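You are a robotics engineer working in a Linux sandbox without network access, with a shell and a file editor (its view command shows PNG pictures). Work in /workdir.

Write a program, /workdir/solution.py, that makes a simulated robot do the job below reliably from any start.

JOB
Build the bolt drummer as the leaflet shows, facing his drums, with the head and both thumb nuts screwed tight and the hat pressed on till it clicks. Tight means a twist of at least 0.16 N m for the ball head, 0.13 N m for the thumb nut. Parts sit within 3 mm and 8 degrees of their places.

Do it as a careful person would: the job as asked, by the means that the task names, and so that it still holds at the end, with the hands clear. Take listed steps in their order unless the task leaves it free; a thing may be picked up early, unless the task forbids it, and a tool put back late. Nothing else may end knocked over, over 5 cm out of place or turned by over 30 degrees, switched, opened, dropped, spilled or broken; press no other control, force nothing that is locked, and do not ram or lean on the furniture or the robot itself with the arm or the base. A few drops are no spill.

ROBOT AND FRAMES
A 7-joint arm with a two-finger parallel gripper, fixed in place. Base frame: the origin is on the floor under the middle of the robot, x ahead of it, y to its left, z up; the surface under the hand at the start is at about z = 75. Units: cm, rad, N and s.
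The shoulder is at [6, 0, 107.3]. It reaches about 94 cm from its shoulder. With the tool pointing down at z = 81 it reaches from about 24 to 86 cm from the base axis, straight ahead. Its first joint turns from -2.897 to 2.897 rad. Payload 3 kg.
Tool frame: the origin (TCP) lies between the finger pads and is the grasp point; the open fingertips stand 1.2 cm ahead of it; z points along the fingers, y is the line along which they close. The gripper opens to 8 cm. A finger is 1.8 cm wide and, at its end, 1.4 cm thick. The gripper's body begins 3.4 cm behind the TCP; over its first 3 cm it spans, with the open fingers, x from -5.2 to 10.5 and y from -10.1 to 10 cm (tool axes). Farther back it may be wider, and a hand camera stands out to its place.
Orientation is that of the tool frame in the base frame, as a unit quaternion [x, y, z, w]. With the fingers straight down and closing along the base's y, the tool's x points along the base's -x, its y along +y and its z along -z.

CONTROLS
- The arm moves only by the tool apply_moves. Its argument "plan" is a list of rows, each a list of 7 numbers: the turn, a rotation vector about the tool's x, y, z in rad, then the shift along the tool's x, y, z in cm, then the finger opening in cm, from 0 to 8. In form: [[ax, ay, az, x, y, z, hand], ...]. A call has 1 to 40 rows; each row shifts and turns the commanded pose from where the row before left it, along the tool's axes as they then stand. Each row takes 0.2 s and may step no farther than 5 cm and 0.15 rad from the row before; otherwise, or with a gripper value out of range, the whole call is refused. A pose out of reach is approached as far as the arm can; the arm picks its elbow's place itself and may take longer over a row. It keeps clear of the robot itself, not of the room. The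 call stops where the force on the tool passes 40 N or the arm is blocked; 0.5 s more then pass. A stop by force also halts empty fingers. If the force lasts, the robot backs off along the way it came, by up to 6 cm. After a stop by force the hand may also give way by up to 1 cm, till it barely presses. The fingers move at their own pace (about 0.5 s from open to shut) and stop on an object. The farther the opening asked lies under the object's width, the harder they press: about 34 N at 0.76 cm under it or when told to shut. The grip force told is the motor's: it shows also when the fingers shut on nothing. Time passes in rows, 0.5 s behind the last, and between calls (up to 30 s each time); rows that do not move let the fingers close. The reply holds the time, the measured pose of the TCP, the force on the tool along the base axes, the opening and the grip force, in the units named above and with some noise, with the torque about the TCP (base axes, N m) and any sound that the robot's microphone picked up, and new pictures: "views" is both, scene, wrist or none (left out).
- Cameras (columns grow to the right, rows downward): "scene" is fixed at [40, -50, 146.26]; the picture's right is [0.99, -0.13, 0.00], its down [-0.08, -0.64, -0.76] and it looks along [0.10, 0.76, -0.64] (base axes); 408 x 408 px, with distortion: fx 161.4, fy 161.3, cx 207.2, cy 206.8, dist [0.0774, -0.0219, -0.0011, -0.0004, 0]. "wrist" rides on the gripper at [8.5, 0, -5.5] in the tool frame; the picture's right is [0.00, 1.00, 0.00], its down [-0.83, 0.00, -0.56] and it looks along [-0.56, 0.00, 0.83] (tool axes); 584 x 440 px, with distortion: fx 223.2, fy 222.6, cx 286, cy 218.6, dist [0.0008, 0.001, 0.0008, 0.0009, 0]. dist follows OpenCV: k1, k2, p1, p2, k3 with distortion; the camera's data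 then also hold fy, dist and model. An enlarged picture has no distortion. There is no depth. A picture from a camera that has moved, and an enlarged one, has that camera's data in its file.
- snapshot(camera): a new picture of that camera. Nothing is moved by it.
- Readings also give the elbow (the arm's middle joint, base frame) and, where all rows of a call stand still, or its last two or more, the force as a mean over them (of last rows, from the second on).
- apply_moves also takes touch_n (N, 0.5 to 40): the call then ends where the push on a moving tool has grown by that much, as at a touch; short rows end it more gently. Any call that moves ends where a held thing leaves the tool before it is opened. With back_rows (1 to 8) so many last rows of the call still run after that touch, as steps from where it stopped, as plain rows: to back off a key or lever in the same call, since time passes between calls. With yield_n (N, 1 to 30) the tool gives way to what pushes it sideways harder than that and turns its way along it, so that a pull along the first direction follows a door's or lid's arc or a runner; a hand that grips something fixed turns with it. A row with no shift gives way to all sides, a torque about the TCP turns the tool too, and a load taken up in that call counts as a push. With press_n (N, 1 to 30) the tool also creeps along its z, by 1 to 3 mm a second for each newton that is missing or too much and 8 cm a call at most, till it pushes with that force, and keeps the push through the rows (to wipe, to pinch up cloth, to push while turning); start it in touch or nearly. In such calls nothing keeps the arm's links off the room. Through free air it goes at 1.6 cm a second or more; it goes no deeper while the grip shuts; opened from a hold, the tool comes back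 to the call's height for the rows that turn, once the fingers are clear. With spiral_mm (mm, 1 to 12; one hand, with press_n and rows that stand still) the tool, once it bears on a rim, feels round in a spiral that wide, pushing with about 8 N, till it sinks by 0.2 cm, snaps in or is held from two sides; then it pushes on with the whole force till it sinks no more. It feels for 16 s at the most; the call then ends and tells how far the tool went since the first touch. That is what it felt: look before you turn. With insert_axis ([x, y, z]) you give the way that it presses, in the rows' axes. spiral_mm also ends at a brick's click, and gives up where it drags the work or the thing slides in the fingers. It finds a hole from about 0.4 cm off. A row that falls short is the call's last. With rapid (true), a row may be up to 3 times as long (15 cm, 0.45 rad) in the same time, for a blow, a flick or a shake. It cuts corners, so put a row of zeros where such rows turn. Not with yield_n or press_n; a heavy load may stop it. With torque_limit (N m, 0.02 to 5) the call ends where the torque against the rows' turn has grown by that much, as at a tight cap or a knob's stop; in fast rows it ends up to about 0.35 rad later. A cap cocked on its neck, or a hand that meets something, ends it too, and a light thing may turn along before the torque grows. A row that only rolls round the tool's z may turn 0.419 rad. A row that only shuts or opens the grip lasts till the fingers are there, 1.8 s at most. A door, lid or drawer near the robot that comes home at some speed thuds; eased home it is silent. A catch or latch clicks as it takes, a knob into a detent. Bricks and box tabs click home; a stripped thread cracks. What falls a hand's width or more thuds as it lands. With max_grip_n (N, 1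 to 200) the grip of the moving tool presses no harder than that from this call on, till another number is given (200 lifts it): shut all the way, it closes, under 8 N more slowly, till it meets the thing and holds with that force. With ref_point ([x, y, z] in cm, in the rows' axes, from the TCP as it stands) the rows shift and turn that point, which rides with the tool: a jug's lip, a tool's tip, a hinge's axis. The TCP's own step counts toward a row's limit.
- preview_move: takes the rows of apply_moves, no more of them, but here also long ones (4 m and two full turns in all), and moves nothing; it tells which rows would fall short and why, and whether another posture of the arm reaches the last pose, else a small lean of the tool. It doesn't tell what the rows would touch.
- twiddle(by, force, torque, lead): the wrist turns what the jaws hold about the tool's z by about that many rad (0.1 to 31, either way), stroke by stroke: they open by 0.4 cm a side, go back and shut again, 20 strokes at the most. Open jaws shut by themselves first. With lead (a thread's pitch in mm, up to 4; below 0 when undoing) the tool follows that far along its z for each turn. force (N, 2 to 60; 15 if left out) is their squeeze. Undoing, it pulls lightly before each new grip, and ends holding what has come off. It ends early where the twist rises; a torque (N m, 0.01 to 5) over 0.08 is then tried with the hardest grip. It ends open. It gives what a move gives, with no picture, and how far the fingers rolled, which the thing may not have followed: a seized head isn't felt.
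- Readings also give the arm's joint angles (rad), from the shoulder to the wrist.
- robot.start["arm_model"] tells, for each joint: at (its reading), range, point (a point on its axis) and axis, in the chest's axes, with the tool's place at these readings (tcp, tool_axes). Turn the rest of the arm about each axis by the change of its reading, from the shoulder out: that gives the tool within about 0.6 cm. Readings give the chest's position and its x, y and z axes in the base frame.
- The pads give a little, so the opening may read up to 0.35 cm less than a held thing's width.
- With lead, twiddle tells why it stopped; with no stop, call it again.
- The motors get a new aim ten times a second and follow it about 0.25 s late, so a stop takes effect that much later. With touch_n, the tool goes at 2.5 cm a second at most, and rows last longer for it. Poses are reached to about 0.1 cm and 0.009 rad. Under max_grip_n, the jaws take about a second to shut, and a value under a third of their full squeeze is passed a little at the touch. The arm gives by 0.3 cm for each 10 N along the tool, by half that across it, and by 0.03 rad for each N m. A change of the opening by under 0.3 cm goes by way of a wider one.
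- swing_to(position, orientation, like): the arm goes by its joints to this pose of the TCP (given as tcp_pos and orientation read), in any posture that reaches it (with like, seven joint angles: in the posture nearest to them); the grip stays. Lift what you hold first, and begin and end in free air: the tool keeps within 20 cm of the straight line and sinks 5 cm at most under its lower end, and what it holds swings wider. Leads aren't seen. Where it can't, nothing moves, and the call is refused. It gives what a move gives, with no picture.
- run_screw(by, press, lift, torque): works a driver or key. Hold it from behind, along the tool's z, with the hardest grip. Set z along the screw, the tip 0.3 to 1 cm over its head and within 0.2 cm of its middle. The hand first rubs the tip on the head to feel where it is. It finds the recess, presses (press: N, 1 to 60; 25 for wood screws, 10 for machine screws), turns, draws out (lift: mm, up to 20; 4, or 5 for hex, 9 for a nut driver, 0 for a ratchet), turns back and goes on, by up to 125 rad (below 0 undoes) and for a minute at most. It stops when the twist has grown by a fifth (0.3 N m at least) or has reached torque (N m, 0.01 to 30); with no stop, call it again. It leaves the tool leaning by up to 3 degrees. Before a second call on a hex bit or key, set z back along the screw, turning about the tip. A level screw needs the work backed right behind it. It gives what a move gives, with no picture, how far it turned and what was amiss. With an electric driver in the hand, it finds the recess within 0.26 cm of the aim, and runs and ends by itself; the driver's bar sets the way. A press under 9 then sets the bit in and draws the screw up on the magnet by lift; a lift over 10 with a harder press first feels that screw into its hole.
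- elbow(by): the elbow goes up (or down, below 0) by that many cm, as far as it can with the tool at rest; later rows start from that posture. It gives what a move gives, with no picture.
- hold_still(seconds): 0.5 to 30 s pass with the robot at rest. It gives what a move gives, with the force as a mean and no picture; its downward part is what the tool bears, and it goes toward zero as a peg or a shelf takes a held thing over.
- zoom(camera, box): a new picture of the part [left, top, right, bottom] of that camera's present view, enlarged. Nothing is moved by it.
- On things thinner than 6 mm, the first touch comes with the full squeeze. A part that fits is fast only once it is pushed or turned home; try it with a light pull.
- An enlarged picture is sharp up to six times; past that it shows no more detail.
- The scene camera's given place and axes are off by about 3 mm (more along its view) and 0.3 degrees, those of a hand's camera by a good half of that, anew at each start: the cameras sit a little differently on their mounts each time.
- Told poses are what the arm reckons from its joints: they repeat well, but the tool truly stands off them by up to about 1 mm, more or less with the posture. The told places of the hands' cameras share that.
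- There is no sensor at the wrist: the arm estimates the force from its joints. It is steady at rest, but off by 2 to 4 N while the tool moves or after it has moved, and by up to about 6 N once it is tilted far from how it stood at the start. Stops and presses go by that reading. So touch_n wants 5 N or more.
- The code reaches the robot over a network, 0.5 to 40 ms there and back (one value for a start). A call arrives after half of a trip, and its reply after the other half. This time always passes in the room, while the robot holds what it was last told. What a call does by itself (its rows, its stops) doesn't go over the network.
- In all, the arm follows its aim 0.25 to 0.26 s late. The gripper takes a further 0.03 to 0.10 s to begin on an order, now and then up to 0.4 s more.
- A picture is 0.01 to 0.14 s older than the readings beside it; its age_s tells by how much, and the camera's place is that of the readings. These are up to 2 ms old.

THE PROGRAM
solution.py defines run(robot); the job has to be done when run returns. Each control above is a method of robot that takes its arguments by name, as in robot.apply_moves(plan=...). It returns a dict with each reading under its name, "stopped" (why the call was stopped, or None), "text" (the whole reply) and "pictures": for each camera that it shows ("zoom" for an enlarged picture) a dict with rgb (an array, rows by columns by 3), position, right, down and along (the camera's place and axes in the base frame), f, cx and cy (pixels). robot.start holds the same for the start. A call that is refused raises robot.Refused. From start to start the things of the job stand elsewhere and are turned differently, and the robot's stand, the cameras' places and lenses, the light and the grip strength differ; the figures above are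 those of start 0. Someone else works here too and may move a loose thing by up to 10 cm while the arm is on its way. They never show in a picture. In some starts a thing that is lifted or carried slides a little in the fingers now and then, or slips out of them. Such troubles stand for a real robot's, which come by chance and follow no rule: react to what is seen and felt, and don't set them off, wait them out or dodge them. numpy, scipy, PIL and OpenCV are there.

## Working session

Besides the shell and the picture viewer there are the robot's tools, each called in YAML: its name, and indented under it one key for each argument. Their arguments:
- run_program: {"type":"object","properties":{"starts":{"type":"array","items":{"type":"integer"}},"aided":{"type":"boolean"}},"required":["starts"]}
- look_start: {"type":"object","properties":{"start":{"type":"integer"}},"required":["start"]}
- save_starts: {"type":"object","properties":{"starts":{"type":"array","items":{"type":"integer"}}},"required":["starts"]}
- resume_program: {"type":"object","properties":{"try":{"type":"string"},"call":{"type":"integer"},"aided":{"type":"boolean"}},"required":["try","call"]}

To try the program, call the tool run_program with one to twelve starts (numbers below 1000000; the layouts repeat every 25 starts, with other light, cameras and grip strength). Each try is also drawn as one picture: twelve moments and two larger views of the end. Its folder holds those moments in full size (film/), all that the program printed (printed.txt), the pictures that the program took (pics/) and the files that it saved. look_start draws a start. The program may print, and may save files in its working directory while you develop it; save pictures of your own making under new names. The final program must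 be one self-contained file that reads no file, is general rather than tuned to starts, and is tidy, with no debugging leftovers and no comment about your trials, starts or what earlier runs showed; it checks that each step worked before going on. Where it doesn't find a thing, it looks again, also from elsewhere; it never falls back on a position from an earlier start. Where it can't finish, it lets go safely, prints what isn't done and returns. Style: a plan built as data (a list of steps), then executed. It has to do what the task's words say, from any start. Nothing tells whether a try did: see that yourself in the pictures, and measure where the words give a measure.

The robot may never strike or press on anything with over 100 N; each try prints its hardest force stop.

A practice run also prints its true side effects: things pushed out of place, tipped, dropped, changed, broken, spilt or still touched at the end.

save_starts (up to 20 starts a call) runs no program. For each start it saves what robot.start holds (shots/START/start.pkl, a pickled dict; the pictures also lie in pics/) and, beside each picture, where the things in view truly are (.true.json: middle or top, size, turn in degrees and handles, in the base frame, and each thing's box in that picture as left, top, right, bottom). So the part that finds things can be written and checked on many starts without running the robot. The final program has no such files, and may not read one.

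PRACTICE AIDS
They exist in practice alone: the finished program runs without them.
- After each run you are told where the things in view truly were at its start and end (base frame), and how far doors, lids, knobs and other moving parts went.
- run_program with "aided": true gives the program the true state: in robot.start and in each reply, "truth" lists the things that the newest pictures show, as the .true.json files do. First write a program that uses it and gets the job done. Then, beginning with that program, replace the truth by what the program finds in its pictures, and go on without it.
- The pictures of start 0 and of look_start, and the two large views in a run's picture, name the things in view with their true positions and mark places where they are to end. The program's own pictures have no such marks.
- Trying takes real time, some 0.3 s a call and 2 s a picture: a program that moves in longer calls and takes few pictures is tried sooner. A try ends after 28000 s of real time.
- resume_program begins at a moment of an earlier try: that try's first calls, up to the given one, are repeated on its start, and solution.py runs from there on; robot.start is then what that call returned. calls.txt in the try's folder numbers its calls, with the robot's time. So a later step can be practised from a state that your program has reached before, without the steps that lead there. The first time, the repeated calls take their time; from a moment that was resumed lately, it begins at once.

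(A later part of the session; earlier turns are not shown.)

```bash
cd /workdir && cat src/a_head.py src/b_shapes.py
```

```text
"""Builds the bolt drummer. Lengths are in cm, angles in rad, poses are 4 x 4 matrices."""
from collections import Counter
from contextlib import suppress
from dataclasses import dataclass
from functools import cache, cached_property
from itertools import cycle, groupby, product
from typing import NamedTuple

import cv2
import numpy as np
from scipy.optimize import linear_sum_assignment
from scipy.spatial import ConvexHull, KDTree
from scipy.spatial.transform import Rotation

X, Y, Z = np.eye(3)
deg = np.radians


# ---------------------------------------------------------------- poses

def shift(x=0.0, y=0.0, z=0.0):
    pose = np.eye(4)
    pose[:3, 3] = x, y, z
    return pose


def turn(vector):
    """The pose that turns by a rotation vector."""
    pose = np.eye(4)
    pose[:3, :3] = cv2.Rodrigues(np.asarray(vector, float))[0]
    return pose


def frame(x, y, z, origin):
    pose = np.eye(4)
    pose[:3] = np.stack([x, y, z, origin], 1)
    return pose


def inverse(pose):
    return frame(*pose[:3, :3], -pose[:3, 3] @ pose[:3, :3])


def carry(pose, points):
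    return np.asarray(points, float) @ pose[:3, :3].T + pose[:3, 3]


def placed(pose, origin):
    """The same orientation at another place."""
    return frame(*pose[:3, :3].T, origin)


def turn_between(a, b):
    """The rotation vector from pose a to pose b, in a's axes."""
    return Rotation.from_matrix(a[:3, :3].T @ b[:3, :3]).as_rotvec()


def length(v):
    return np.sqrt(np.sum(np.square(v), axis=-1))


def unit(v):
    return v / np.maximum(length(v), 1e-9)[..., None]


def angle(a, b):
    return float(np.arccos(np.clip(unit(a) @ unit(b), -1, 1)))


def wrap(a):
    return (a + np.pi) % (2 * np.pi) - np.pi


def aligning(a, b):
    """The shortest turn that takes direction a to direction b."""
    axis = np.cross(a, b)
    if length(axis) < 1e-6:
        axis = np.cross(a, X if abs(a[0]) < 0.9 else Y)
    return turn(unit(axis) * angle(a, b))


def downward(heading, origin, lean=0.0):
    """The tool pointing down, its camera looking toward heading; lean lifts the fingers that way."""
    return shift(*origin) @ turn(Z * heading) @ turn(Y * (np.pi - lean))


def corners(x, y, z):
    return np.array([(a, b, c) for a in x for b in y for c in z], float)


# ---------------------------------------------------------------- solids
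# Each solid tells the signed distance of points, its outline as seen from an eye
# (points and tangents), and points that cover its skin.

def stroke(a, b, step):
    count = max(1, round(float(length(b - a)) / step))
    points = a + (np.arange(count)[:, None] + 0.5) / count * (b - a)
    return points, np.tile(unit(b - a), (count, 1))


def ring(centre, axis, radius, step):
    count = max(8, round(2 * np.pi * radius / step))
    u, v = (X, Y) if axis is Z else aligning(Z, axis)[:3, :2].T
    a = np.arange(count)[:, None] * 2 * np.pi / count
    return centre + radius * (np.cos(a) * u + np.sin(a) * v), np.cos(a) * v - np.sin(a) * u


def joined(curves):
    return tuple(np.concatenate(c) for c in zip(*curves))


class Lathe:
    """A turned body; its profile of (r, z) runs outward, up and inward again."""

    def __init__(self, *profile, at=np.eye(4)):
        self.a = np.array(profile, float)
        self.b = np.roll(self.a, -1, 0)
        wall = ((self.a[:, 0] > 0) | (self.b[:, 0] > 0)) & (length(self.b - self.a) > 0)
        self.a, self.b, self.at, self.back = self.a[wall], self.b[wall], at, inverse(at)

    def distance(self, points):
        p = carry(self.back, points)
        r, z = np.hypot(p[..., 0], p[..., 1]), p[..., 2]
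        nearest, inside = np.inf, False
        for (r0, z0), (dr, dz) in zip(self.a, self.b - self.a):
            u, v = r - r0, z - z0
            t = np.clip((u * dr + v * dz) / (dr * dr + dz * dz), 0, 1)
            nearest = np.minimum(nearest, (u - t * dr) ** 2 + (v - t * dz) ** 2)
            if dz:
                inside = inside ^ (((v >= 0) != (v >= dz)) & (u < v * dr / dz))
        return np.where(inside, -1, 1) * np.sqrt(nearest)

    def outline(self, eye, step):
        x, y, height = carry(self.back, eye)
        curves = [ring(Z * z, Z, r, step) for r, z in self.a if r > 0]
        for (r0, z0), (r1, z1) in zip(self.a, self.b):
            if z1 - z0 > step / 2:
                cosine = (r0 + (r1 - r0) / (z1 - z0) * (height - z0)) / max(np.hypot(x, y), 1e-6)
                for side in (-1, 1) if abs(cosine) < 1 else ():
                    a = np.arctan2(y, x) + side * np.arccos(cosine)
                    out = np.array([np.cos(a), np.sin(a), 0])
                    curves.append(stroke(r0 * out + z0 * Z, r1 * out + z1 * Z, step))
        points, tangents = joined(curves)
        return carry(self.at, points), tangents @ self.at[:3, :3].T

    def skin(self, step):
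        rings = [p for a, b in zip(self.a, self.b) for p in np.linspace(a, b, 1 + int(length(b - a) / step), False)]
        return carry(self.at, np.concatenate([ring(Z * z, Z, r, step)[0] for r, z in rings]))


class Block:
    """The convex hull of some corners."""

    def __init__(self, points):
        hull = ConvexHull(points)
        self.planes = hull.equations[np.unique(hull.equations.round(6) + 0.0, axis=0, return_index=True)[1]]
        self.faces = hull.points[hull.simplices]
        self.edges = [hull.points[np.delete(hull.simplices[i], k)]
                      for i, others in enumerate(hull.neighbors) for k, j in enumerate(others)
                      if i < j and hull.equations[i, :3] @ hull.equations[j, :3] < 0.99]

    @cached_property
    def rim(self):
        return np.unique(self.skin(1.5).round(3), axis=0)

    def distance(self, points):
        return (points @ self.planes[:, :3].T + self.planes[:, 3]).max(-1)

    def outline(self, eye, step):
        return joined([stroke(a, b, step) for a, b in self.edges])

    def skin(self, step):
        lines = [np.linspace(a, b, 2 + int(length(b - a) / step)) for a, b in self.edges]
        return np.concatenate(lines + [self.faces.mean(1)])


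class Rod:
    """A rod with round ends; a ball where both ends are one."""

    def __init__(self, a, b, radius):
        self.a, self.b, self.radius = np.array(a, float), np.array(b, float), radius

    def distance(self, points):
        d, p = self.b - self.a, points - self.a
        t = np.clip(p @ d / max(d @ d, 1e-9), 0, 1)
        return length(p - t[..., None] * d) - self.radius

    def outline(self, eye, step):
        curves, ball = [], length(self.b - self.a) < 1e-6
        for end in (self.a,) if ball else (self.a, self.b):
            sine = self.radius / length(eye - end)
            sight = unit(eye - end)
            curves.append(ring(end + sight * self.radius * sine, sight, self.radius * np.sqrt(1 - sine ** 2), step))
        for side in () if ball else (-1, 1):
            out = side * self.radius * unit(np.cross(self.b - self.a, eye - self.a))
            curves.append(stroke(self.a + out, self.b + out, step))
        return joined(curves)

    def skin(self, step):
        bands = np.linspace(-1.4, 1.4, 3 + int(3 * self.radius / step))
        ball = np.concatenate([ring(Z * self.radius * np.sin(a), Z, self.radius * np.cos(a), step)[0] for a in bands])
        spine = np.linspace(self.a, self.b, 1 + int(np.ceil(length(self.b - self.a) / step)))
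        points = (spine[:, None] + ball).reshape(-1, 3)
        return points[self.distance(points) > -0.02]


class Wire:
    """A line through some points that shows as an edge from every side."""

    def __init__(self, *points):
        self.points = np.array(points, float)

    def distance(self, points):
        return np.zeros(points.shape[:-1])

    def outline(self, eye, step):
        return joined([stroke(a, b, step) for a, b in zip(self.points, self.points[1:])])

    def skin(self, step):
        return self.points


class Shape:
    """A union of solids, less a bore."""
    SIGHT_STEPS = np.concatenate([np.arange(0.04, 0.3, 0.05), np.arange(0.3, 2, 0.13), np.arange(2, 8, 0.22)])

    def __init__(self, *solids, bore=None):
        self.solids, self.bore = solids, bore

    def distance(self, points):
        d = np.min([s.distance(points) for s in self.solids], 0)
        return np.maximum(d, -self.bore.distance(points)) if self.bore else d

    @cached_property
    def skin(self):
        return np.concatenate([s.skin(0.25) for s in self.solids])

    @cached_property
    def cloud(self):
        """A sparser skin."""
        return self.skin[np.unique(np.rint(self.skin / 0.22), axis=0, return_index=True)[1]]

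    @cached_property
    def centre(self):
        return (self.skin.min(0) + self.skin.max(0)) / 2

    @cached_property
    def radius(self):
        return float(length(self.skin - self.centre).max())

    def hides(self, points, eye, steps):
        """Which of the points lie behind this shape for that eye."""
        rays = points[:, None] + steps[:, None] * unit(eye - points)[:, None]
        return (self.distance(rays) < -0.006).any(1)

    def covers(self, points, eye):
        """Which of some points off this shape it hides from that eye."""
        sights, hidden = unit(eye - points), np.zeros(len(points), bool)
        middle = ((self.centre - points) * sights).sum(1)
        near = length(points + middle[:, None] * sights - self.centre) < self.radius
        points, sights, way = points[near], sights[near], np.maximum(middle[near] - self.radius, 0.05)
        gap = np.zeros(len(points))
        for _ in range(14):
            gap = self.distance(points + way[:, None] * sights)
            way += np.maximum(gap, 0)
        hidden[near] = gap < 0.02
        return hidden

    def outline(self, eye, step, wanted=None):
        points, tangents = joined([s.outline(eye, step) for s in self.solids + ((self.bore,) if self.bore else ())])
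        keep = length(np.cross(tangents, unit(eye - points))) > 0.2
        if wanted:
            keep &= wanted(points)
        keep[keep] = np.abs(self.distance(points[keep])) < 0.004
        keep[keep] = ~self.hides(points[keep], eye, self.SIGHT_STEPS[self.SIGHT_STEPS < 2 * self.radius])
        return points[keep], tangents[keep]


def box(x, y, z):
    return Block(corners(x, y, z))


def tube(inner, outer, height, bevel):
    return Lathe((inner, 0), (outer - bevel, 0), (outer, bevel), (outer, height - bevel),
                 (outer - bevel, height), (inner, height))


def hexagon(flats, height, phase=0.0):
    a = phase + np.arange(6) * np.pi / 3
    rim = flats / np.sqrt(3) * np.stack([np.cos(a), np.sin(a)], 1)
    return Block([(x, y, z) for x, y in rim for z in (0, height)])


def nut_bore(radius, height, bevel):
    wide = radius + bevel
    return Lathe((0, -0.1), (wide, -0.1), (wide, 0), (radius, bevel), (radius, height - bevel),
                 (wide, height), (wide, height + 0.1), (0, height + 0.1))


def both_sides(make):
    return [solid for side in (-1, 1) for solid in make(np.array([side, 1, 1]))]
```

```bash
cd /workdir && cat src/c_parts.py
```

```text
# ---------------------------------------------------------------- the kit

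UP, OVER, SIDE = (0, 0, -1), (0, 0, 1), (1, 0, 0)  # a part's direction that points down


class Pinch(NamedTuple):
    """Where the pads may take a part."""
    middle: tuple
    way: np.ndarray  # of closing
    width: float
    cost: float = 0.0
    skew: float = 0.0  # how far the part, lying on its side, turns as the fingers close


@dataclass(eq=False)
class Kind:
    """A kind of part. Its origin is the middle of its foot; its z runs up its bore."""
    shape: Shape
    pinches: list
    rests: list  # its directions that may point down when it lies loose
    handles: tuple = ()  # more pinches, good enough to move it to a better place
    stands: tuple = ()  # those that it may be put down with, where they are not its first two rests
    falls: tuple = ()  # more rests, that it only takes after a fall
    tips: tuple = (UP, (1, 0, -1.2), SIDE)  # those to let it go with so that it topples to a handier rest, the best first
    sides: int = 0  # how many turns about z look alike; 0 where it is round
    flips: bool = False  # whether it is alike either way up
    warm: bool = False  # whether it is of brass or red
    pale_top: bool = False  # whether only the colour tells its top from its copper foot
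    squeeze: float = 20.0  # the grip to carry it with

    @cached_property
    def trunk(self):
        """Points on its main body."""
        return self.shape.solids[0].skin(1)

    @cached_property
    def height(self):
        return float(self.trunk[:, 2].max())

    @cached_property
    def alike(self):
        """The turns that leave it as it was."""
        count = self.sides or 24
        turns = [turn(Z * 2 * np.pi * i / count) for i in range(count)]
        return np.array(turns + [self.flip @ t for t in turns if self.flips])

    @cached_property
    def mouth(self):
        """The height of its bore's lower end."""
        return 0.0 if self.sides else float(self.shape.skin[np.hypot(*self.shape.skin[:, :2].T) < 0.9, 2].min())

    @cached_property
    def flip(self):
        return shift(z=self.height) @ turn(X * np.pi)

    @cache
    def postures(self, down):
        """The ways it may lie with that direction down on a level ground at height 0, its body over the origin."""
        lying = aligning(np.array(down, float), -Z)
        middle = carry(lying, Z * self.height / 2)
        lying = shift(-middle[0], -middle[1], -carry(lying, self.shape.skin)[:, 2].min()) @ lying
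        repeats = self.sides if down[:2] == (0, 0) else 1 + (self.flips and down[2] == 0)
        count = int(np.ceil(min(16 * self.shape.radius, 36) / repeats)) if repeats else 1
        return [turn(Z * 2 * np.pi * i / (count * max(repeats, 1))) @ lying for i in range(count)]


def mirrored(x, y, z):
    return (x, y, z), (-x, y, z)


def sleeve(inner, outer, height, bevel, **traits):
    return Kind(Shape(tube(inner, outer, height, bevel)), [Pinch(Z * (height - min(0.45, 0.35 * height)), X, 2 * outer)],
                [UP, SIDE], [Pinch(Z * height / 2, Z, height, 1)], flips=True, **traits)


def cymbal(radius):
    shape = Shape(Lathe((0.345, 0.3), (0.7, 0.3), (radius, 0), (radius, 0.15), (0.7, 0.44), (0.345, 0.46)))
    return Kind(shape, [Pinch(Z * 0.07, X, 2 * radius)], [UP, OVER], tips=((1, 0, -0.25),), warm=True)


def leg(side):
    hip, knee, ankle = (side * np.array(p) for p in ((0.45, -0.8, 0.6), (1.4, -3.01, 0.81), (1.7, -3.33, -2.55)))
    foot = Block(side * corners((1.45, 1.98), (-4.2, -3.05), (-2.96, -2.6)))
    return [Rod(hip, knee, 0.23), Rod(knee, ankle, 0.23), foot]


def drumming_arm(side):
    shoulder, elbow, hand, butt, tip = (side * np.array(p) for p in (
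        (0.88, 0, 0.62), (2.6, -0.41, -0.99), (2.4, -2.6, -0.58), (2.24, -2.18, -0.39), (3.63, -5.14, -1.58)))
    return [Rod(shoulder, elbow, 0.195), Rod(elbow, hand, 0.195), Rod(shoulder, shoulder, 0.28),
            Rod(hand, hand, 0.31), Rod(butt, tip, 0.11)]


def limb_pinches(rods):
    """Pinches across single rods."""
    return [Pinch(rod.a + share * (rod.b - rod.a), way, 2 * rod.radius, 1.5) for rod in rods for share in (0.3, 0.75)
            for way in ring(np.zeros(3), unit(rod.b - rod.a), 1, 0.35)[0][:9]]


LEGS, ARMS = both_sides(leg), both_sides(drumming_arm)
KIT = {
    "brass sleeve": sleeve(0.345, 0.6, 2.5, 0.03, warm=True),
    "steel sleeve": sleeve(0.345, 0.6, 4.6, 0.03),
    "tall sleeve": sleeve(0.345, 0.6, 6.6, 0.03),
    "coil spring": sleeve(0.45, 0.685, 3.0, 0.07),
    "felt washer": sleeve(0.345, 0.7, 0.8, 0, warm=True, squeeze=8),
    "wide washer": Kind(Shape(tube(0.44, 1.5, 0.25, 0)), [Pinch(Z * 0.12, X, 3.0)], [UP], flips=True),
    "small cymbal": cymbal(1.7),
    "large cymbal": cymbal(2.4),
    "thumb nut": Kind(
        Shape(Lathe((0.335, 0), (0.84, 0), (0.89, 0.15), (0.89, 0.95), (0.84, 1.1), (0.335, 1.1))),
        [Pinch(Z * 0.7, X, 1.78)], [UP, SIDE], flips=True),
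    "long nut": Kind(
        Shape(hexagon(1.7, 3.0, deg(30)), bore=nut_bore(0.44, 3.0, 0.08)),
        [Pinch(Z * 2.55, X, 1.7), Pinch(Z * 2.55, Y, 1.96, 0.5), Pinch(Z * 1.5, Y, 1.96, 0.6)],
        [UP, SIDE], [Pinch((0.4, 0, 1.5), Z, 3.0, 1 + 3 * abs(skew), skew) for skew in deg([-24, -12, 0, 12, 24])]
        + [Pinch(Z * 2.2, Y, 1.96, 1 + 3 * abs(skew), skew) for skew in deg([-31, -26, -14, 14, 26, 31])],
        sides=6, flips=True),
    "ball bearing": Kind(
        Shape(tube(0.85, 2.0, 1.2, 0.06), tube(1.2, 1.6, 1.2, 0)),
        [Pinch(Z * 0.6, X, 4.0)], [UP, SIDE], stands=(SIDE, (1, 0, 0.13)), flips=True),
    "copper drum": Kind(
        Shape(Lathe((0, 0), (1.33, 0), (1.33, 1.4), (1.39, 1.4), (1.39, 1.6), (0, 1.6))),
        [Pinch(Z * 1.1, X, 2.78)], [UP, SIDE, OVER], pale_top=True),
    "six-sided drum": Kind(
        Shape(hexagon(2.7, 1.4, deg(30)), Lathe((0, 1), (1.31, 1), (1.31, 1.6), (0, 1.6))),
        [Pinch(Z * 0.9, X, 2.7), Pinch(Z * 0.9, Y, 3.12, 0.6)], [UP, SIDE, OVER], sides=6),
    "leg nut": Kind(
        Shape(hexagon(1.9, 1.2, deg(30)), *LEGS, bore=nut_bore(0.44, 1.2, 0.08)),
        [Pinch(Z * 0.65, X, 1.9)], [(0, 0.75, -1), UP, (0, 0.33, -1), (0, 1.1, -1), (0, -0.1, 1)],
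        [Pinch((0, -3.05, 0.4), X, 3.36, 0.6), Pinch((0, -3.6, -2.78), X, 3.96, 1), *limb_pinches(LEGS[:2] + LEGS[3:5])],
        stands=((0, 0.75, -1),), falls=(*mirrored(1, 0.18, 0.1), (0, -1, 0.28)), sides=1,
        tips=((0, 1, -0.3), *mirrored(0.55, 0.5, -0.66), (0, -0.6, -1), *mirrored(1, 0.1, 0.4))),
    "arm nut": Kind(
        Shape(hexagon(1.7, 1.1), *ARMS, bore=nut_bore(0.44, 1.1, 0.08)),
        [Pinch(Z * 0.6, Y, 1.7), Pinch((0, -1.2, -0.84), X, 5.55, 0.3)],
        [(0, 1.05, -1), (0, 0.11, -1), (0, 0.5, -1), (0, -0.5, 1)],
        limb_pinches(ARMS[:2] + ARMS[5:7]), stands=((0, 1.05, -1),), sides=1,
        falls=(OVER, (0, 1, 0), *mirrored(0.72, 0.41, 0.56), *mirrored(0.5, 1, 0)),
        tips=((0, 1, -0.35), *mirrored(1, 1, -0.6), (0, -1, -0.58))),
    "ball head": Kind(
        Shape(Rod((0, 0, 1.5), (0, 0, 1.5), 1.25), Lathe((0.42, 0), (0.7, 0), (0.7, 1), (0.42, 1)),
              Lathe((0, 2), (0.72, 2), (0.72, 2.52), (0.25, 2.52), (0.25, 2.85), (0.17, 3.05), (0, 3.05)),
              bore=Lathe((0.26, 2.52), (1, 2.52), (1, 3), (0.26, 3))),
        [Pinch(Z * 1.5, X, 2.5)], [UP, (1, 0, -0.2), (1, 0, 1.1)],
        [Pinch(Z * 1.5, unit(X + Z * slope), 2.5, 0.5) for slope in (-0.5, -0.35, -0.2, 0.2, 0.35, 0.5)]),
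    "hat": Kind(
        Shape(Lathe((0, 0), (1.5, 0), (1.5, 0.16), (0.805, 0.16), (0.805, 1.06), (0.705, 1.16), (0, 1.16))),
        [Pinch(Z * 0.75, X, 1.61), Pinch(Z * 0.08, X, 3.0, 0.5)], [UP, (1, 0, 0.75), OVER],
        tips=((1, 0, -0.55), (1, 0, 0.75))),
}


@dataclass(eq=False)
class Part:
    name: str
    pose: np.ndarray
    support: float = 0.0  # the share of its outline that was seen
    proof: float = 0.0  # the length of that in cm, less what chance would give

    @property
    def worth(self):
        return self.proof * self.support

    @property
    def certain(self):
        return self.support > 0.4 and self.proof > 8

    @property
    def kind(self):
        return KIT[self.name]

    @property
    def body(self):
        return self.kind.shape, self.pose

    @property
    def middle(self):
        return carry(self.pose, Z * self.kind.height / 2)


# ---------------------------------------------------------------- the work place
# All is reckoned in the frame of the blue board: from its middle, x to the right, y toward the leaflet.

DESK, BOARD, PLATE = 75.0, 75.6, 76.6  # heights
FRONT = -21.7  # the desk's near edge
HERE = np.eye(4)


def post(x, y, radius, top):
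    """A steel post with a threaded tip."""
    neck = top - 2 * radius - 0.58
    return Lathe((0, PLATE), (radius - 0.015, PLATE), (radius - 0.015, neck), (radius, neck), (radius, top - radius / 2),
                 (radius - 0.1, top), (0, top), at=shift(x, y))


def cradle(side):
    wall = [(x, 0.7 + side[0] * y, z) for x in (-1.8, 1.8)
            for y, z in ((0.66, PLATE), (0.94, PLATE), (0.94, 77.43), (0.78, 77.43), (0.66, 77.25))]
    roller = Lathe((0, -0.2), (0.3, -0.2), (0.3, 1.6), (0, 1.6), at=shift(side[0] * 1.43, 0, 76.93) @ turn(-X * deg(90)))
    pin = Lathe((0, PLATE), (0.285, PLATE), (0.285, 80.08), (0.195, 80.2), (0, 80.2), at=shift(side[0] * 4.2, 3))
    return [Block(wall), roller, pin]


def peg(x, y, radius, shoulder, top):
    """A wooden peg; a part rests on its shoulder."""
    foot = [(2.1 * radius, BOARD), (2.1 * radius, shoulder)] if shoulder > BOARD else []
    profile = (0, BOARD), *foot, (radius, shoulder), (radius, top - 0.1), (radius - 0.08, top), (0, top)
    return Shape(Lathe(*profile, at=shift(x, y)))


PLATE_BLOCK = Block(np.vstack([corners((-10, 10), (-1, 11), (BOARD, PLATE - 0.08)),
                               corners((-9.92, 9.92), (-0.92, 10.92), (PLATE,))]))
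IRONS = [post(0, 8.8, 0.4, 86.6), post(-8.21, 6.6, 0.3, 83.46), post(8.21, 6.6, 0.3, 84.49), *both_sides(cradle)]
PLINTH = Shape(PLATE_BLOCK, *IRONS)
PEGS = [(-28.5, 10, 0.38, 78.8, 79.6), (-20, 10, 0.38, BOARD, 76.4), (-14.5, 10, 0.36, BOARD, 76.2),
        (15, 10, 0.37, 76.8, 77.35), (21.5, 10, 0.38, BOARD, 76.4), (27.5, 10, 0.28, 77.0, 77.4),
        (-29, 1, 0.28, 77.0, 77.4), (-21.5, 2.5, 0.28, BOARD, 76.4), (-15, 2.5, 0.28, BOARD, 76.4),
        (27.5, 1.5, 0.38, 77.6, 78.4), (20.5, -3.5, 0.28, BOARD, 76.4), (-27, -7.5, 0.28, 77.0, 77.4),
        (-7.5, -7, 0.27, 76.4, 76.8), (9, -7, 0.28, BOARD, 76.4)]
RACK = Shape(*(box((23.7, 27.3), y, (BOARD, 76.4)) for y in ((-10.45, -10.15), (-8.85, -8.55))),
             *(box(x, (-10.2, -8.8), (BOARD, 76.25)) for x in ((23.8, 24.35), (26.65, 27.2))))
FITTINGS = [(shape, HERE) for shape in (*map(Shape, IRONS), *(peg(*p) for p in PEGS), RACK)]
GROUND = [box((-150, 58), (FRONT, 80), (60, DESK)), box((-34, 34), (-14.5, 14.5), (DESK, BOARD)), PLATE_BLOCK]
BASE = Shape(*GROUND[1:], *IRONS, *(peg(*p).solids[0] for p in PEGS))
NEIGHBOURS = [Block([(x, y, z) for x in (-5.2, 35.7) for y, z in ((15.6, DESK), (30.8, 101.5), (45, 101.5), (45, DESK))]),
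              box((-42, -5), (22, 37), (DESK, 78.5)),  # the leaflet, then the keyboard,
              box((36, 54), (8.7, 31), (DESK, 77.7)),  # the scale and what stands behind them
              box((-150, 60), (37, 80), (DESK, 130))]


def ground_under(points, margin=0.0):
    x, y = np.abs(points[..., 0]) - margin, points[..., 1]
    on_plate, on_board = (x < 10) & (np.abs(y - 5) < 6 + margin), (x < 34) & (np.abs(y) < 14.5 + margin)
    return np.where(on_plate, PLATE, np.where(on_board, BOARD, DESK))


# ---------------------------------------------------------------- the hand, in the tool's frame

def pad_edges(opening):
    """The edges of the finger pads that the wrist camera sees."""
    lines = [[(0.9, 0.953, 0.7), (0.9, 0.949, -0.6)], [(0.9, 1.35, -0.706), (0.9, 1.0, -0.706)],
             [(0.8, 0.811, -0.712), (-0.8, 0.811, -0.712)], [(-0.86, 0.75, -0.671), (-0.86, 0.1, -0.671)],
             [(0.765, 0.1, 0.96), (0.765, 1.3, 0.96)]]
    return Shape(*[Wire(*(line + Y * opening / 2) * (1, side, 1)) for line in lines for side in (-1, 1)])


@cache
def fingers(opening):
    finger = np.vstack([corners((-0.9, 0.9), (0, 1.4), (1.2,)), corners((-0.92, 0.92), (0, 1.5), (-0.7,)),
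                        corners((-1.1, 1.1), (0.3, 2.8), (-3.4,))])
    return Shape(*[Block((finger + Y * opening / 2) * (1, side, 1)) for side in (-1, 1)])


def slab(half_width, *profile):
    return Block([(x, y, z) for x, z in profile for y in (-half_width, half_width)])


HAND = [slab(10.2, *((side * x, z) for side in (-1, 1) for x, z in ((1.7, -3.4), (2.2, -5), (2.7, -11)))),
        slab(1.7, (-5.3, -4.4), (-2, -4.4), (-2, -11), (-5.3, -11)),
        slab(2.3, (9.4, -4.8), (7.4, -6.2), (9.1, -8.5), (11, -7.2)),
        slab(2.3, (2, -9), (7.6, -6.4), (9.1, -8.5), (2, -12)),
        Block(np.vstack([ring(Z * z, Z, 5.2, 4)[0] for z in (-11, -27)]))]
```

```bash
cd /workdir && cat src/d_sight.py src/e_find.py
```

```text
# ---------------------------------------------------------------- fitting shapes to pictures

CLEAR = 30.0  # an edge with this many times the energy of the grain counts half
SPACING = 4.0  # pixels between outline points
CHANCE = 0.17  # the share of an outline that finds edges by chance


class View:
    """An undistorted picture with its camera, and the edges in it."""

    def __init__(self, picture, pose, covers=()):
        self.picture, self.pose, self.covers = picture, pose, list(covers)
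        self.rgb, self.f, self.middle = picture["rgb"], picture["f"], np.array([picture["cx"], picture["cy"]])
        self.size, self.bearings = np.array(self.rgb.shape[1::-1]), {}

    @property
    def eye(self):
        return self.pose[:3, 3]

    def project(self, points):
        p = (points - self.eye) @ self.pose[:3, :3]
        return p[..., :2] / np.maximum(p[..., 2:], 0.1) * self.f + self.middle

    def project_shifted(self, points, offsets):
        """The pixels of the points (columns) at each offset (rows)."""
        axes = self.pose[:3, :3] @ [[self.f, 0, 0], [0, self.f, 0], [*self.middle, 1]]
        x, y, z = np.float32((points - self.eye) @ axes).T[:, None] + np.float32(offsets @ axes).T[..., None]
        return np.stack([x / z, y / z], -1)

    def normals(self, points, tangents):
        return unit(self.project(points + 0.01 * tangents) - self.project(points))[..., ::-1] * [1, -1]

    def rays(self, pixels):
        p = (pixels - self.middle) / self.f
        return np.concatenate([p, np.ones_like(p[..., :1])], -1) @ self.pose[:3, :3].T

    def on_level(self, pixels, z):
        rays = self.rays(pixels)
        return self.eye + rays * (z - self.eye[2]) / np.minimum(rays[..., 2:], -1e-3)

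    def shows(self, points, margin=2):
        pixels = self.project(points)
        return ((pixels > margin) & (pixels < self.size - 1 - margin)).all(-1)

    def scale(self, point):
        """Pixels per cm at that point."""
        return self.f / max((point - self.eye) @ self.pose[:3, 2], 1.0)

    def reduced(self, point):
        """The same view at a modest scale about a point; faint edges stand out better so."""
        by = min(30 / self.scale(point), 1.0)
        cx, cy = (self.middle + 0.5) * by - 0.5
        rgb = cv2.resize(self.rgb, None, fx=by, fy=by, interpolation=cv2.INTER_AREA)
        return View({"rgb": rgb, "f": self.f * by, "cx": cx, "cy": cy}, self.pose, self.covers)

    @cached_property
    def gradients(self):
        """Each pixel's colour gradient, squared, as a vector of doubled angle."""
        image = cv2.GaussianBlur(np.sqrt(self.rgb.astype(np.float32) + 12), (0, 0), 0.9)
        gx, gy = cv2.Sobel(image, -1, 1, 0), cv2.Sobel(image, -1, 0, 1)
        return np.stack([(gx * gx - gy * gy).sum(-1), 2 * (gx * gy).sum(-1)], -1)

    @cached_property
    def edges(self):
        """The gradients in units of the picture's grain."""
        return self.gradients / self.grain

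    @cached_property
    def grain(self):
        return np.float32(np.percentile(length(self.gradients[::4, ::4]), 35) + 0.02)

    def bearing(self, sigma):
        """The way that clear edges run about each pixel."""
        sigma = 1.3 ** round(np.log(sigma) / np.log(1.3))
        if sigma not in self.bearings:
            soft = cv2.GaussianBlur(self.edges / (length(self.edges) + CLEAR)[..., None], (0, 0), sigma)
            self.bearings[sigma] = soft / np.maximum(length(soft), np.float32(1.5 / np.hypot(sigma, 1.5)))[..., None]
        return self.bearings[sigma]

    def without(self, bodies):
        """The same view less the edges that some known bodies account for."""
        known = np.zeros((*self.rgb.shape[:2], 3), np.float32)
        for shape, pose in bodies:
            if shape.radius > 5 or self.shows(carry(pose, shape.centre), -3 * self.scale(carry(pose, shape.centre))):
                points, tangents = seen_outline(shape, pose, self)
                x, y = np.rint(self.project(points)).astype(int).T
                known[y, x] = np.column_stack([doubled(self.normals(points, tangents)), np.ones(len(x))])
        known = cv2.boxFilter(known, -1, (9, 9), normalize=False)
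        along = (unit(known[..., :2]) * unit(self.edges)).sum(-1) * (known[..., 2] > 0.5)
        view = View(self.picture, self.pose, self.covers)
        view.grain, view.gradients = self.grain, self.gradients * np.clip(2.5 - 3 * along, 0, 1)[..., None] ** 2
        return view

    def colours(self, points):
        return sample(self.rgb, self.project(points)[None])[0].astype(float)


def told_pose(picture):
    return frame(picture["right"], picture["down"], picture["along"], picture["position"])


def sample(image, pixels):
    return cv2.remap(image, pixels.astype(np.float32), None, cv2.INTER_LINEAR, borderMode=cv2.BORDER_CONSTANT)


def doubled(normals):
    x, y = normals[..., 0], normals[..., 1]
    return np.stack([x * x - y * y, 2 * x * y], -1)


class Trace:
    """The edges that a view shows beside some outline points."""

    def __init__(self, view, points, tangents, reach):
        self.view, self.points = view, points
        self.pixels, self.normals = view.project(points), view.normals(points, tangents)
        steps = np.arange(-np.ceil(reach) - 1, np.ceil(reach) + 2)
        tensor = sample(view.edges, self.pixels[:, None] + steps[:, None] * self.normals[:, None])
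        energy = 3 * (tensor * doubled(self.normals)[:, None]).sum(-1) - 2 * length(tensor)
        strength = np.sqrt(np.maximum(energy, 0))
        before, here, after = strength[:, :-2], strength[:, 1:-1], strength[:, 2:]
        peak = (here > before) & (here >= after)
        self.offsets = steps[1:-1] + peak * 0.5 * (after - before) / np.maximum(2 * here - before - after, 1e-6)
        self.weights = peak * here ** 2 / (here ** 2 + CLEAR)

    def match(self, moved, sigma):
        """For outline points moved so far along their normals: the way to the best edge, and its worth."""
        gaps = self.offsets - moved[:, None]
        worth = self.weights * np.exp(-0.5 * (gaps / sigma) ** 2)
        best = np.arange(len(worth)), worth.argmax(1)
        return gaps[best], worth[best]

    def slopes(self, pivot):
        """How a turn about the pivot and a shift move each point along its normal, in pixels."""
        view = self.view
        p = (self.points - view.eye) @ view.pose[:3, :3]
        inward = -(self.normals * p[:, :2]).sum(1) / p[:, 2]
        shifts = np.column_stack([self.normals, inward]) * view.f / p[:, 2:] @ view.pose[:3, :3].T
        return np.hstack([np.cross(self.points - pivot, shifts), shifts])


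def seen_outline(shape, pose, view, covers=(), spacing=SPACING):
    """The outline points and tangents of a shape that a view shows past the covering (shape, pose) pairs."""
    step = spacing / view.scale(carry(pose, shape.centre))
    points, tangents = shape.outline(carry(inverse(pose), view.eye), step, lambda p: view.shows(carry(pose, p)))
    points, tangents = carry(pose, points), tangents @ pose[:3, :3].T
    keep = np.ones(len(points), bool)
    sight = Rod(carry(pose, shape.centre), view.eye, shape.radius)
    for cover, place in [*covers, *view.covers]:
        if sight.distance(carry(place, cover.centre)) < cover.radius:
            back = inverse(place)
            keep[keep] = ~cover.covers(carry(back, points[keep]), carry(back, view.eye))
    return points[keep], tangents[keep]


def lattice(spans, step):
    """Offsets on a grid that reaches both ways along each row of spans."""
    grids = [np.linspace(-1, 1, 1 + 2 * int(np.ceil(length(span) / step))) for span in spans]
    return np.stack(np.meshgrid(*grids), -1).reshape(-1, len(spans)) @ spans


def all_round(worths, ways):
    """The sum of what outline points found beyond chance; it counts less where all their edges run one way."""
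    total = (worths - CHANCE).sum(-1)
    return total - np.minimum(length((worths - CHANCE) @ ways), np.abs(total)) ** 2 / (np.abs(total) + 1e-9)


def edges_met(view, points, tangents, offsets, step):
    """For each offset of an outline, about how many of its points meet an edge."""
    if not len(points):
        return np.zeros(len(offsets))
    bearing = view.bearing(0.6 * step * view.scale(points[0]))
    ways = doubled(view.normals(points, tangents))
    met = sample(bearing, view.project_shifted(points, offsets)) * ways.astype(np.float32)
    return all_round(np.clip(met[..., 0] + met[..., 1], -0.2, 1), ways)


def sweep(shape, poses, views, spans, step, covers=()):
    """Of some poses, shifted on a grid along the rows of spans, the one whose outline meets the most edges."""
    offsets = lattice(np.array(spans), step)
    met = [sum(edges_met(view, *seen_outline(shape, pose, view, covers, 10), offsets, step) for view in views)
           for pose in poses]
    i, j = np.unravel_index(np.argmax(met), np.shape(met))
    return shift(*offsets[j]) @ poses[i]


class Match(NamedTuple):
    pose: np.ndarray
    support: float  # the share of the outline that was found
    proof: float  # its length in cm, less what chance would give


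def nudged(pose, pivot, change):
    return shift(*(pivot + change[3:])) @ turn(change[:3]) @ shift(*-pivot) @ pose


def fit(shape, pose, views, freedom, reach, covers=(), pivot=None):
    """Moves a shape until its outline lies on the edges in the views.

    The columns of freedom are the likely changes (turn about the pivot, shift); reach is how far
    the outline may be off, in cm.
    """
    start, amounts = pose, np.zeros(freedom.shape[1])
    pivot = carry(pose, shape.centre) if pivot is None else pivot
    scales = [view.scale(pivot) for view in views]
    while True:
        sigmas = [max(reach * s / 2, 0.9) for s in scales]
        outlines = [seen_outline(shape, pose, view, covers) for view in views]
        traces = [(Trace(view, *outline, 3 * sigma), sigma)
                  for view, outline, sigma in zip(views, outlines, sigmas) if len(outline[0])]
        if not traces:
            return Match(start, 0.0, 0.0)
        slopes = [trace.slopes(pivot + (freedom @ amounts)[3:]) @ freedom for trace, _ in traces]
        traced = amounts
        for _ in range(6):
            normal, pull, worths = np.eye(len(amounts)), -amounts, []
            for (trace, sigma), slope in zip(traces, slopes):
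                gaps, worth = trace.match(slope @ (amounts - traced), sigma)
                weighted = slope.T * worth / (3 * sigma) ** 2
                normal, pull = normal + weighted @ slope, pull + weighted @ gaps
                worths.append(worth)
            amounts = amounts + np.linalg.solve(normal, pull)
        pose = nudged(start, pivot, freedom @ amounts)
        if max(sigmas) <= 0.9:
            proof = sum(all_round(worth, doubled(trace.normals)) * SPACING / trace.view.scale(pivot)
                        for worth, (trace, _) in zip(worths, traces))
            return Match(pose, float(np.concatenate(worths).mean()), float(proof))
        reach *= 0.45


def likelier(expected, *others, margin=0.5):
    """The expected match or part, unless one of the others, in turn, has clearly more proof."""
    for other in others:
        expected = other if other.proof > max(1.15 * expected.proof, expected.proof + margin) else expected
    return expected


def loose(turns, shifts, axes=np.eye(4)):
    """Freedom to turn about and shift along the given axes by about so much."""
    return np.kron(np.eye(2), axes[:3, :3]) * np.concatenate([np.broadcast_to(turns, 3), np.broadcast_to(shifts, 3)])


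# ---------------------------------------------------------------- finding things

def board_in(views):
    """The pose of the blue board in the views' frame, to about 2 cm; None where they don't show it."""
    axis = np.arange(-100.0, 100.0, 0.5)
    grid = np.stack(np.meshgrid(axis, axis, [BOARD]), -1)[:, :, 0]
    blues = []
    for view in views:
        red, _, blue = np.float32(sample(view.rgb, view.project(grid))).transpose(2, 0, 1)
        blues.append(np.where(view.shows(grid), np.clip((blue - red) / (blue + red + 10) / 0.06 - 1.5, -1, 1), np.nan))
    blue, guesses = np.nan_to_num(np.fmax.reduce(blues)), []
    for yaw in np.arange(0, 2 * np.pi, deg(2)):
        turned = carry(turn(Z * yaw), grid)[..., :2]
        level = sample(blue, (turned - axis[0]) * 2)
        board, margin, plate = (cv2.boxFilter(level, -1, size, normalize=False)
                                for size in ((137, 59), (153, 75), (41, 25)))
        worth = (2 * board - margin - 2 * np.roll(plate, -10, 0)) / (137 * 59)
        guesses.append((worth.max(), shift(*turned.reshape(-1, 2)[worth.argmax()]) @ turn(Z * yaw)))
    worth, pose = max(guesses, key=lambda guess: guess[0])
    return pose if worth > 0.4 else None


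@cache
def rough_outline(shape, direction):
    return shape.outline(shape.centre + 28 * unit(np.array(direction, float)), 0.4)


def rough_match(shape, pose, views, offsets):
    """The best of some shifts of a pose, and about how many cm of its outline meet edges there."""
    met = 0
    for view in views:
        direction = unit(carry(inverse(pose), view.eye) - shape.centre)
        points, tangents = rough_outline(shape, tuple(np.rint(4 * direction)))
        points, tangents = carry(pose, points), tangents @ pose[:3, :3].T
        shown = view.shows(points)
        met = met + edges_met(view, points[shown], tangents[shown], offsets, 0.25)
    return shift(*offsets[met.argmax()]) @ pose, 0.4 * met.max()


def warmth(points, views):
    """How much redder than blue some points look."""
    shares = []
    for view in views:
        if view.shows(points).any():
            red, _, blue = view.colours(points[view.shows(points)]).T
            shares.append(np.median((red - blue) / (red + blue + 10)))
    return np.mean(shares) if shares else 0.0


def has_its_colour(kind, pose, views, least=0.1):
    """Whether a brass or red part looks at least that warm at this pose, and a steel part doesn't look like brass."""
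    seen = warmth(carry(pose, 0.8 * kind.shape.cloud + 0.1 * kind.height * Z), views)
    return seen > least if kind.warm else seen < 0.3 or kind.pale_top


def depth_in(body, others):
    """How deep a body reaches into any of some others."""
    (shape, pose), deepest = body, 0.0
    for other, place in others:
        if length(carry(pose, shape.centre) - carry(place, other.centre)) < shape.radius + other.radius:
            between = inverse(place) @ pose
            deepest = max(deepest, -other.distance(carry(between, shape.cloud)).min(),
                          -shape.distance(carry(inverse(between), other.cloud)).min())
    return deepest


def gap_to(point, bodies):
    return min((shape.distance(carry(inverse(pose), point)) for shape, pose in bodies), default=np.inf)


def busyness(view):
    """How much strong edge lies about every fourth pixel, apart from the things at the back of the desk."""
    pixels = np.stack(np.meshgrid(*(np.arange(0, side, 4.0) for side in view.size)), -1)
    ground = view.on_level(pixels, DESK + 0.1)
    free = (np.min([block.distance(ground) for block in NEIGHBOURS], 0) > 0.5) & (ground[..., 1] > FRONT + 0.4)
    energy = length(view.gradients) ** 2
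    strong = cv2.blur(energy / (energy + 800), (4, 4))[::4, ::4] * free
    return cv2.GaussianBlur(strong, (0, 0), 0.1 * view.scale(np.median(ground, (0, 1))))


def busy_spots(views, x, y):
    """The places over a patch of the ground where all views show something, the busiest first."""
    grid = np.stack(np.meshgrid(np.arange(x[0] - 1, x[1] + 1, 0.25), np.arange(y[0] - 1, y[1] + 1, 0.25), [0.0]), -1)
    grid = grid[:, :, 0] + ground_under(grid) * Z
    heights = np.array([0.6, 1.3, 2.0, 2.8, 3.6, 4.5])
    maps = [busyness(view) for view in views]
    votes = np.array([np.min([sample(busy, view.project(grid + Z * height) / 4) for view, busy in zip(views, maps)], 0)
                      * (1 - 0.06 * height) for height in heights])
    best = votes.max(0)
    peaks = (best == cv2.dilate(best, np.ones((5, 5)))) & (best > 0.06)
    peaks[:2], peaks[-2:], peaks[:, :2], peaks[:, -2:] = (False,) * 4
    return (grid + Z * heights[votes.argmax(0)][..., None])[peaks][np.argsort(-best[peaks])]


def settled(name, pose, views, covers, reach):
    """A part fitted from about this pose; upright where little speaks against that."""
    shape = KIT[name].shape
    match = fit(shape, pose, views, loose(0.15, 0.3), reach, covers)
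    axis = match.pose[:3, 2] * np.sign(match.pose[2, 2])
    if angle(axis, Z) < deg(16):
        upright = nudged(match.pose, carry(match.pose, shape.centre), np.append(np.cross(axis, Z), np.zeros(3)))
        plain = fit(shape, upright, views, loose((0.004, 0.004, 0.1), 0.1), 0.25, covers)
        if plain.proof > 0.8 * match.proof:
            match = plain
    return Part(name, right_way_up(KIT[name], match.pose, views), match.support, match.proof)


def right_way_up(kind, pose, views):
    """The pose, or the flipped one where the colour of the end that shows asks for that."""
    if not kind.pale_top:
        return pose
    facing = np.array([unit(carry(inverse(pose), view.eye))[2] for view in views])
    best = np.abs(facing).argmax()
    end = carry(pose, ring(Z * kind.height * (facing[best] > 0), Z, 0.8, 0.3)[0])
    return pose @ kind.flip if (warmth(end, [views[best]]) < 0.17) != (facing[best] > 0) else pose


def believable(part, views, others):
    """Whether a fitted part has its colour, and rests on something without reaching into it."""
    cloud = carry(part.pose, part.kind.shape.cloud)
    height = (cloud[:, 2] - ground_under(cloud)).min()
    return (part.support > 0.22 and height > -0.35 and depth_in(part.body, others) < 0.3
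            and (height < 0.4 or gap_to(part.middle, others) < 1.0)
            and min(block.distance(cloud).min() for block in NEIGHBOURS) > -0.4
            and has_its_colour(part.kind, part.pose, views))


def turned_to_fit(part, views, others):
    """A doubtful part fitted anew, from the best of some turns and shifts on the ground."""
    poses = [nudged(part.pose, part.middle, np.append(Z * yaw, np.zeros(3))) for yaw in np.arange(-0.3, 0.31, 0.1)]
    return settled(part.name, sweep(part.kind.shape, poses, views, (0.7 * X, 0.7 * Y), 0.1), views, others, 0.25)


def judged(guesses, views, others, count=7):
    """The likeliest of some rough guesses (name, pose, worth), fitted; those that hold up, the best first."""
    likely = [(name, pose) for name, pose, worth in sorted(guesses, key=lambda guess: -guess[2])
              if worth > 0.5 and has_its_colour(KIT[name], pose, views, least=-0.1)]
    parts = [settled(name, pose, views, others, 0.4) for name, pose in likely[:count]]
    lying = sorted((part for part in parts if abs(part.pose[2, 2]) < 0.9 and part.proof > 1), key=lambda part: -part.worth)
    if not any(part.certain for part in parts):
        parts += [turned_to_fit(part, views, others) for part in lying[:2]]
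    return sorted((part for part in parts if believable(part, views, others)), key=lambda part: -part.worth)


def guesses_about(spot, views, names, share=1 / 3):
    """Rough guesses at what lies on the ground about a spot: the best share of each kind's ways to rest."""
    foot, guesses = np.append(spot[:2], ground_under(spot)), []
    for name in names:
        kind, bests = KIT[name], []
        for rest in kind.rests if len(names) > 4 else [*kind.rests, *kind.falls]:
            rough = []
            for posture in kind.postures(rest):
                offsets = lattice(np.diag(np.maximum(carry(posture, kind.trunk).max(0) + 0.2, 1.0))[:2], 0.25)
                offsets[:, 2] = ground_under(foot + offsets) - foot[2]
                rough.append((name, *rough_match(kind.shape, shift(*foot) @ posture, views, offsets)))
            bests.append(max(rough, key=lambda guess: guess[2]))
        guesses += sorted(bests, key=lambda guess: -guess[2])[:1 + int(len(bests) * share)]
    return guesses


def searched_about(spot, views, name, others):
    """The fits that hold up of a part in each of its ways to rest, after a fine search of the ground about a spot."""
    kind, foot = KIT[name], shift(*spot[:2], ground_under(spot))
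    poses = [sweep(kind.shape, [foot @ posture for posture in kind.postures(rest)], views, (1.5 * X, 1.5 * Y), 0.1, others)
             for rest in (*kind.rests, *kind.falls)]
    return [part for part in (settled(name, pose, views, others, 0.25) for pose in poses) if believable(part, views, others)]


def guesses_on(rest, views, names):
    """Rough guesses at what stands upright on a peg's shoulder."""
    guesses = []
    for name in names:
        kind = KIT[name]
        foot = shift(*rest - Z * kind.mouth)
        turns = np.arange(0, 2 * np.pi / kind.sides, 0.17) if kind.sides else [0]
        rough = [(name, *rough_match(kind.shape, foot @ turn(Z * a), views, np.zeros((1, 3)))) for a in turns]
        guesses.append(max(rough, key=lambda guess: guess[2]))
    return guesses


def recognise(views, x, y, names, known):
    """What parts of some kinds the views may show on a patch of the ground, apart from the known bodies."""
    others, parts, sure = FITTINGS + known, [], []
    for px, py, _, shoulder, _ in PEGS:
        taken = any(length(carry(pose, shape.centre)[:2] - (px, py)) < 0.3 for shape, pose in known)
        if x[0] - 2 < px < x[1] + 2 and y[0] - 2 < py < y[1] + 2 and not taken:
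            found = judged(guesses_on(np.array([px, py, shoulder]), views, names), views, others)
            found = [part for part in found if length(part.pose[:2, 3] - (px, py)) < 0.25 and part.pose[2, 2] > 0.98]
            parts, sure = parts + found, sure + [part.body for part in found[:1] if part.certain]
    views = [view.without([(BASE, HERE), (RACK, HERE), *known, *sure]) for view in views]
    for spot in busy_spots(views, x, y):
        if gap_to(spot, known + sure) > 0.7 and gap_to(spot, FITTINGS + [(block, HERE) for block in NEIGHBOURS]) > 0.3:
            found = judged(guesses_about(spot, views, names), views, others + sure)
            parts, sure = parts + found, sure + [part.body for part in found[:1] if part.certain]
    return parts


def picked_out(candidates, names):
    """The best choice of some candidates that can be there together, one at most for each entry of names."""
    rivalries = []
    for part in sorted(candidates, key=lambda part: -part.worth):
        for rivals in rivalries:
            if length(part.middle - rivals[0].middle) < 1.0 or depth_in(part.body, [rivals[0].body]) > 0.25:
                rivals.append(part)
                break
        else:
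            rivalries.append([part])
    table = [[next((part for part in rivals if part.name == name), None) for name in names] for rivals in rivalries]
    worths = np.reshape([[max(part.worth, 0) if part else 0 for part in row] for row in table], (-1, len(names)))
    return [table[i][j] for i, j in zip(*linear_sum_assignment(worths, maximize=True)) if table[i][j]]
```

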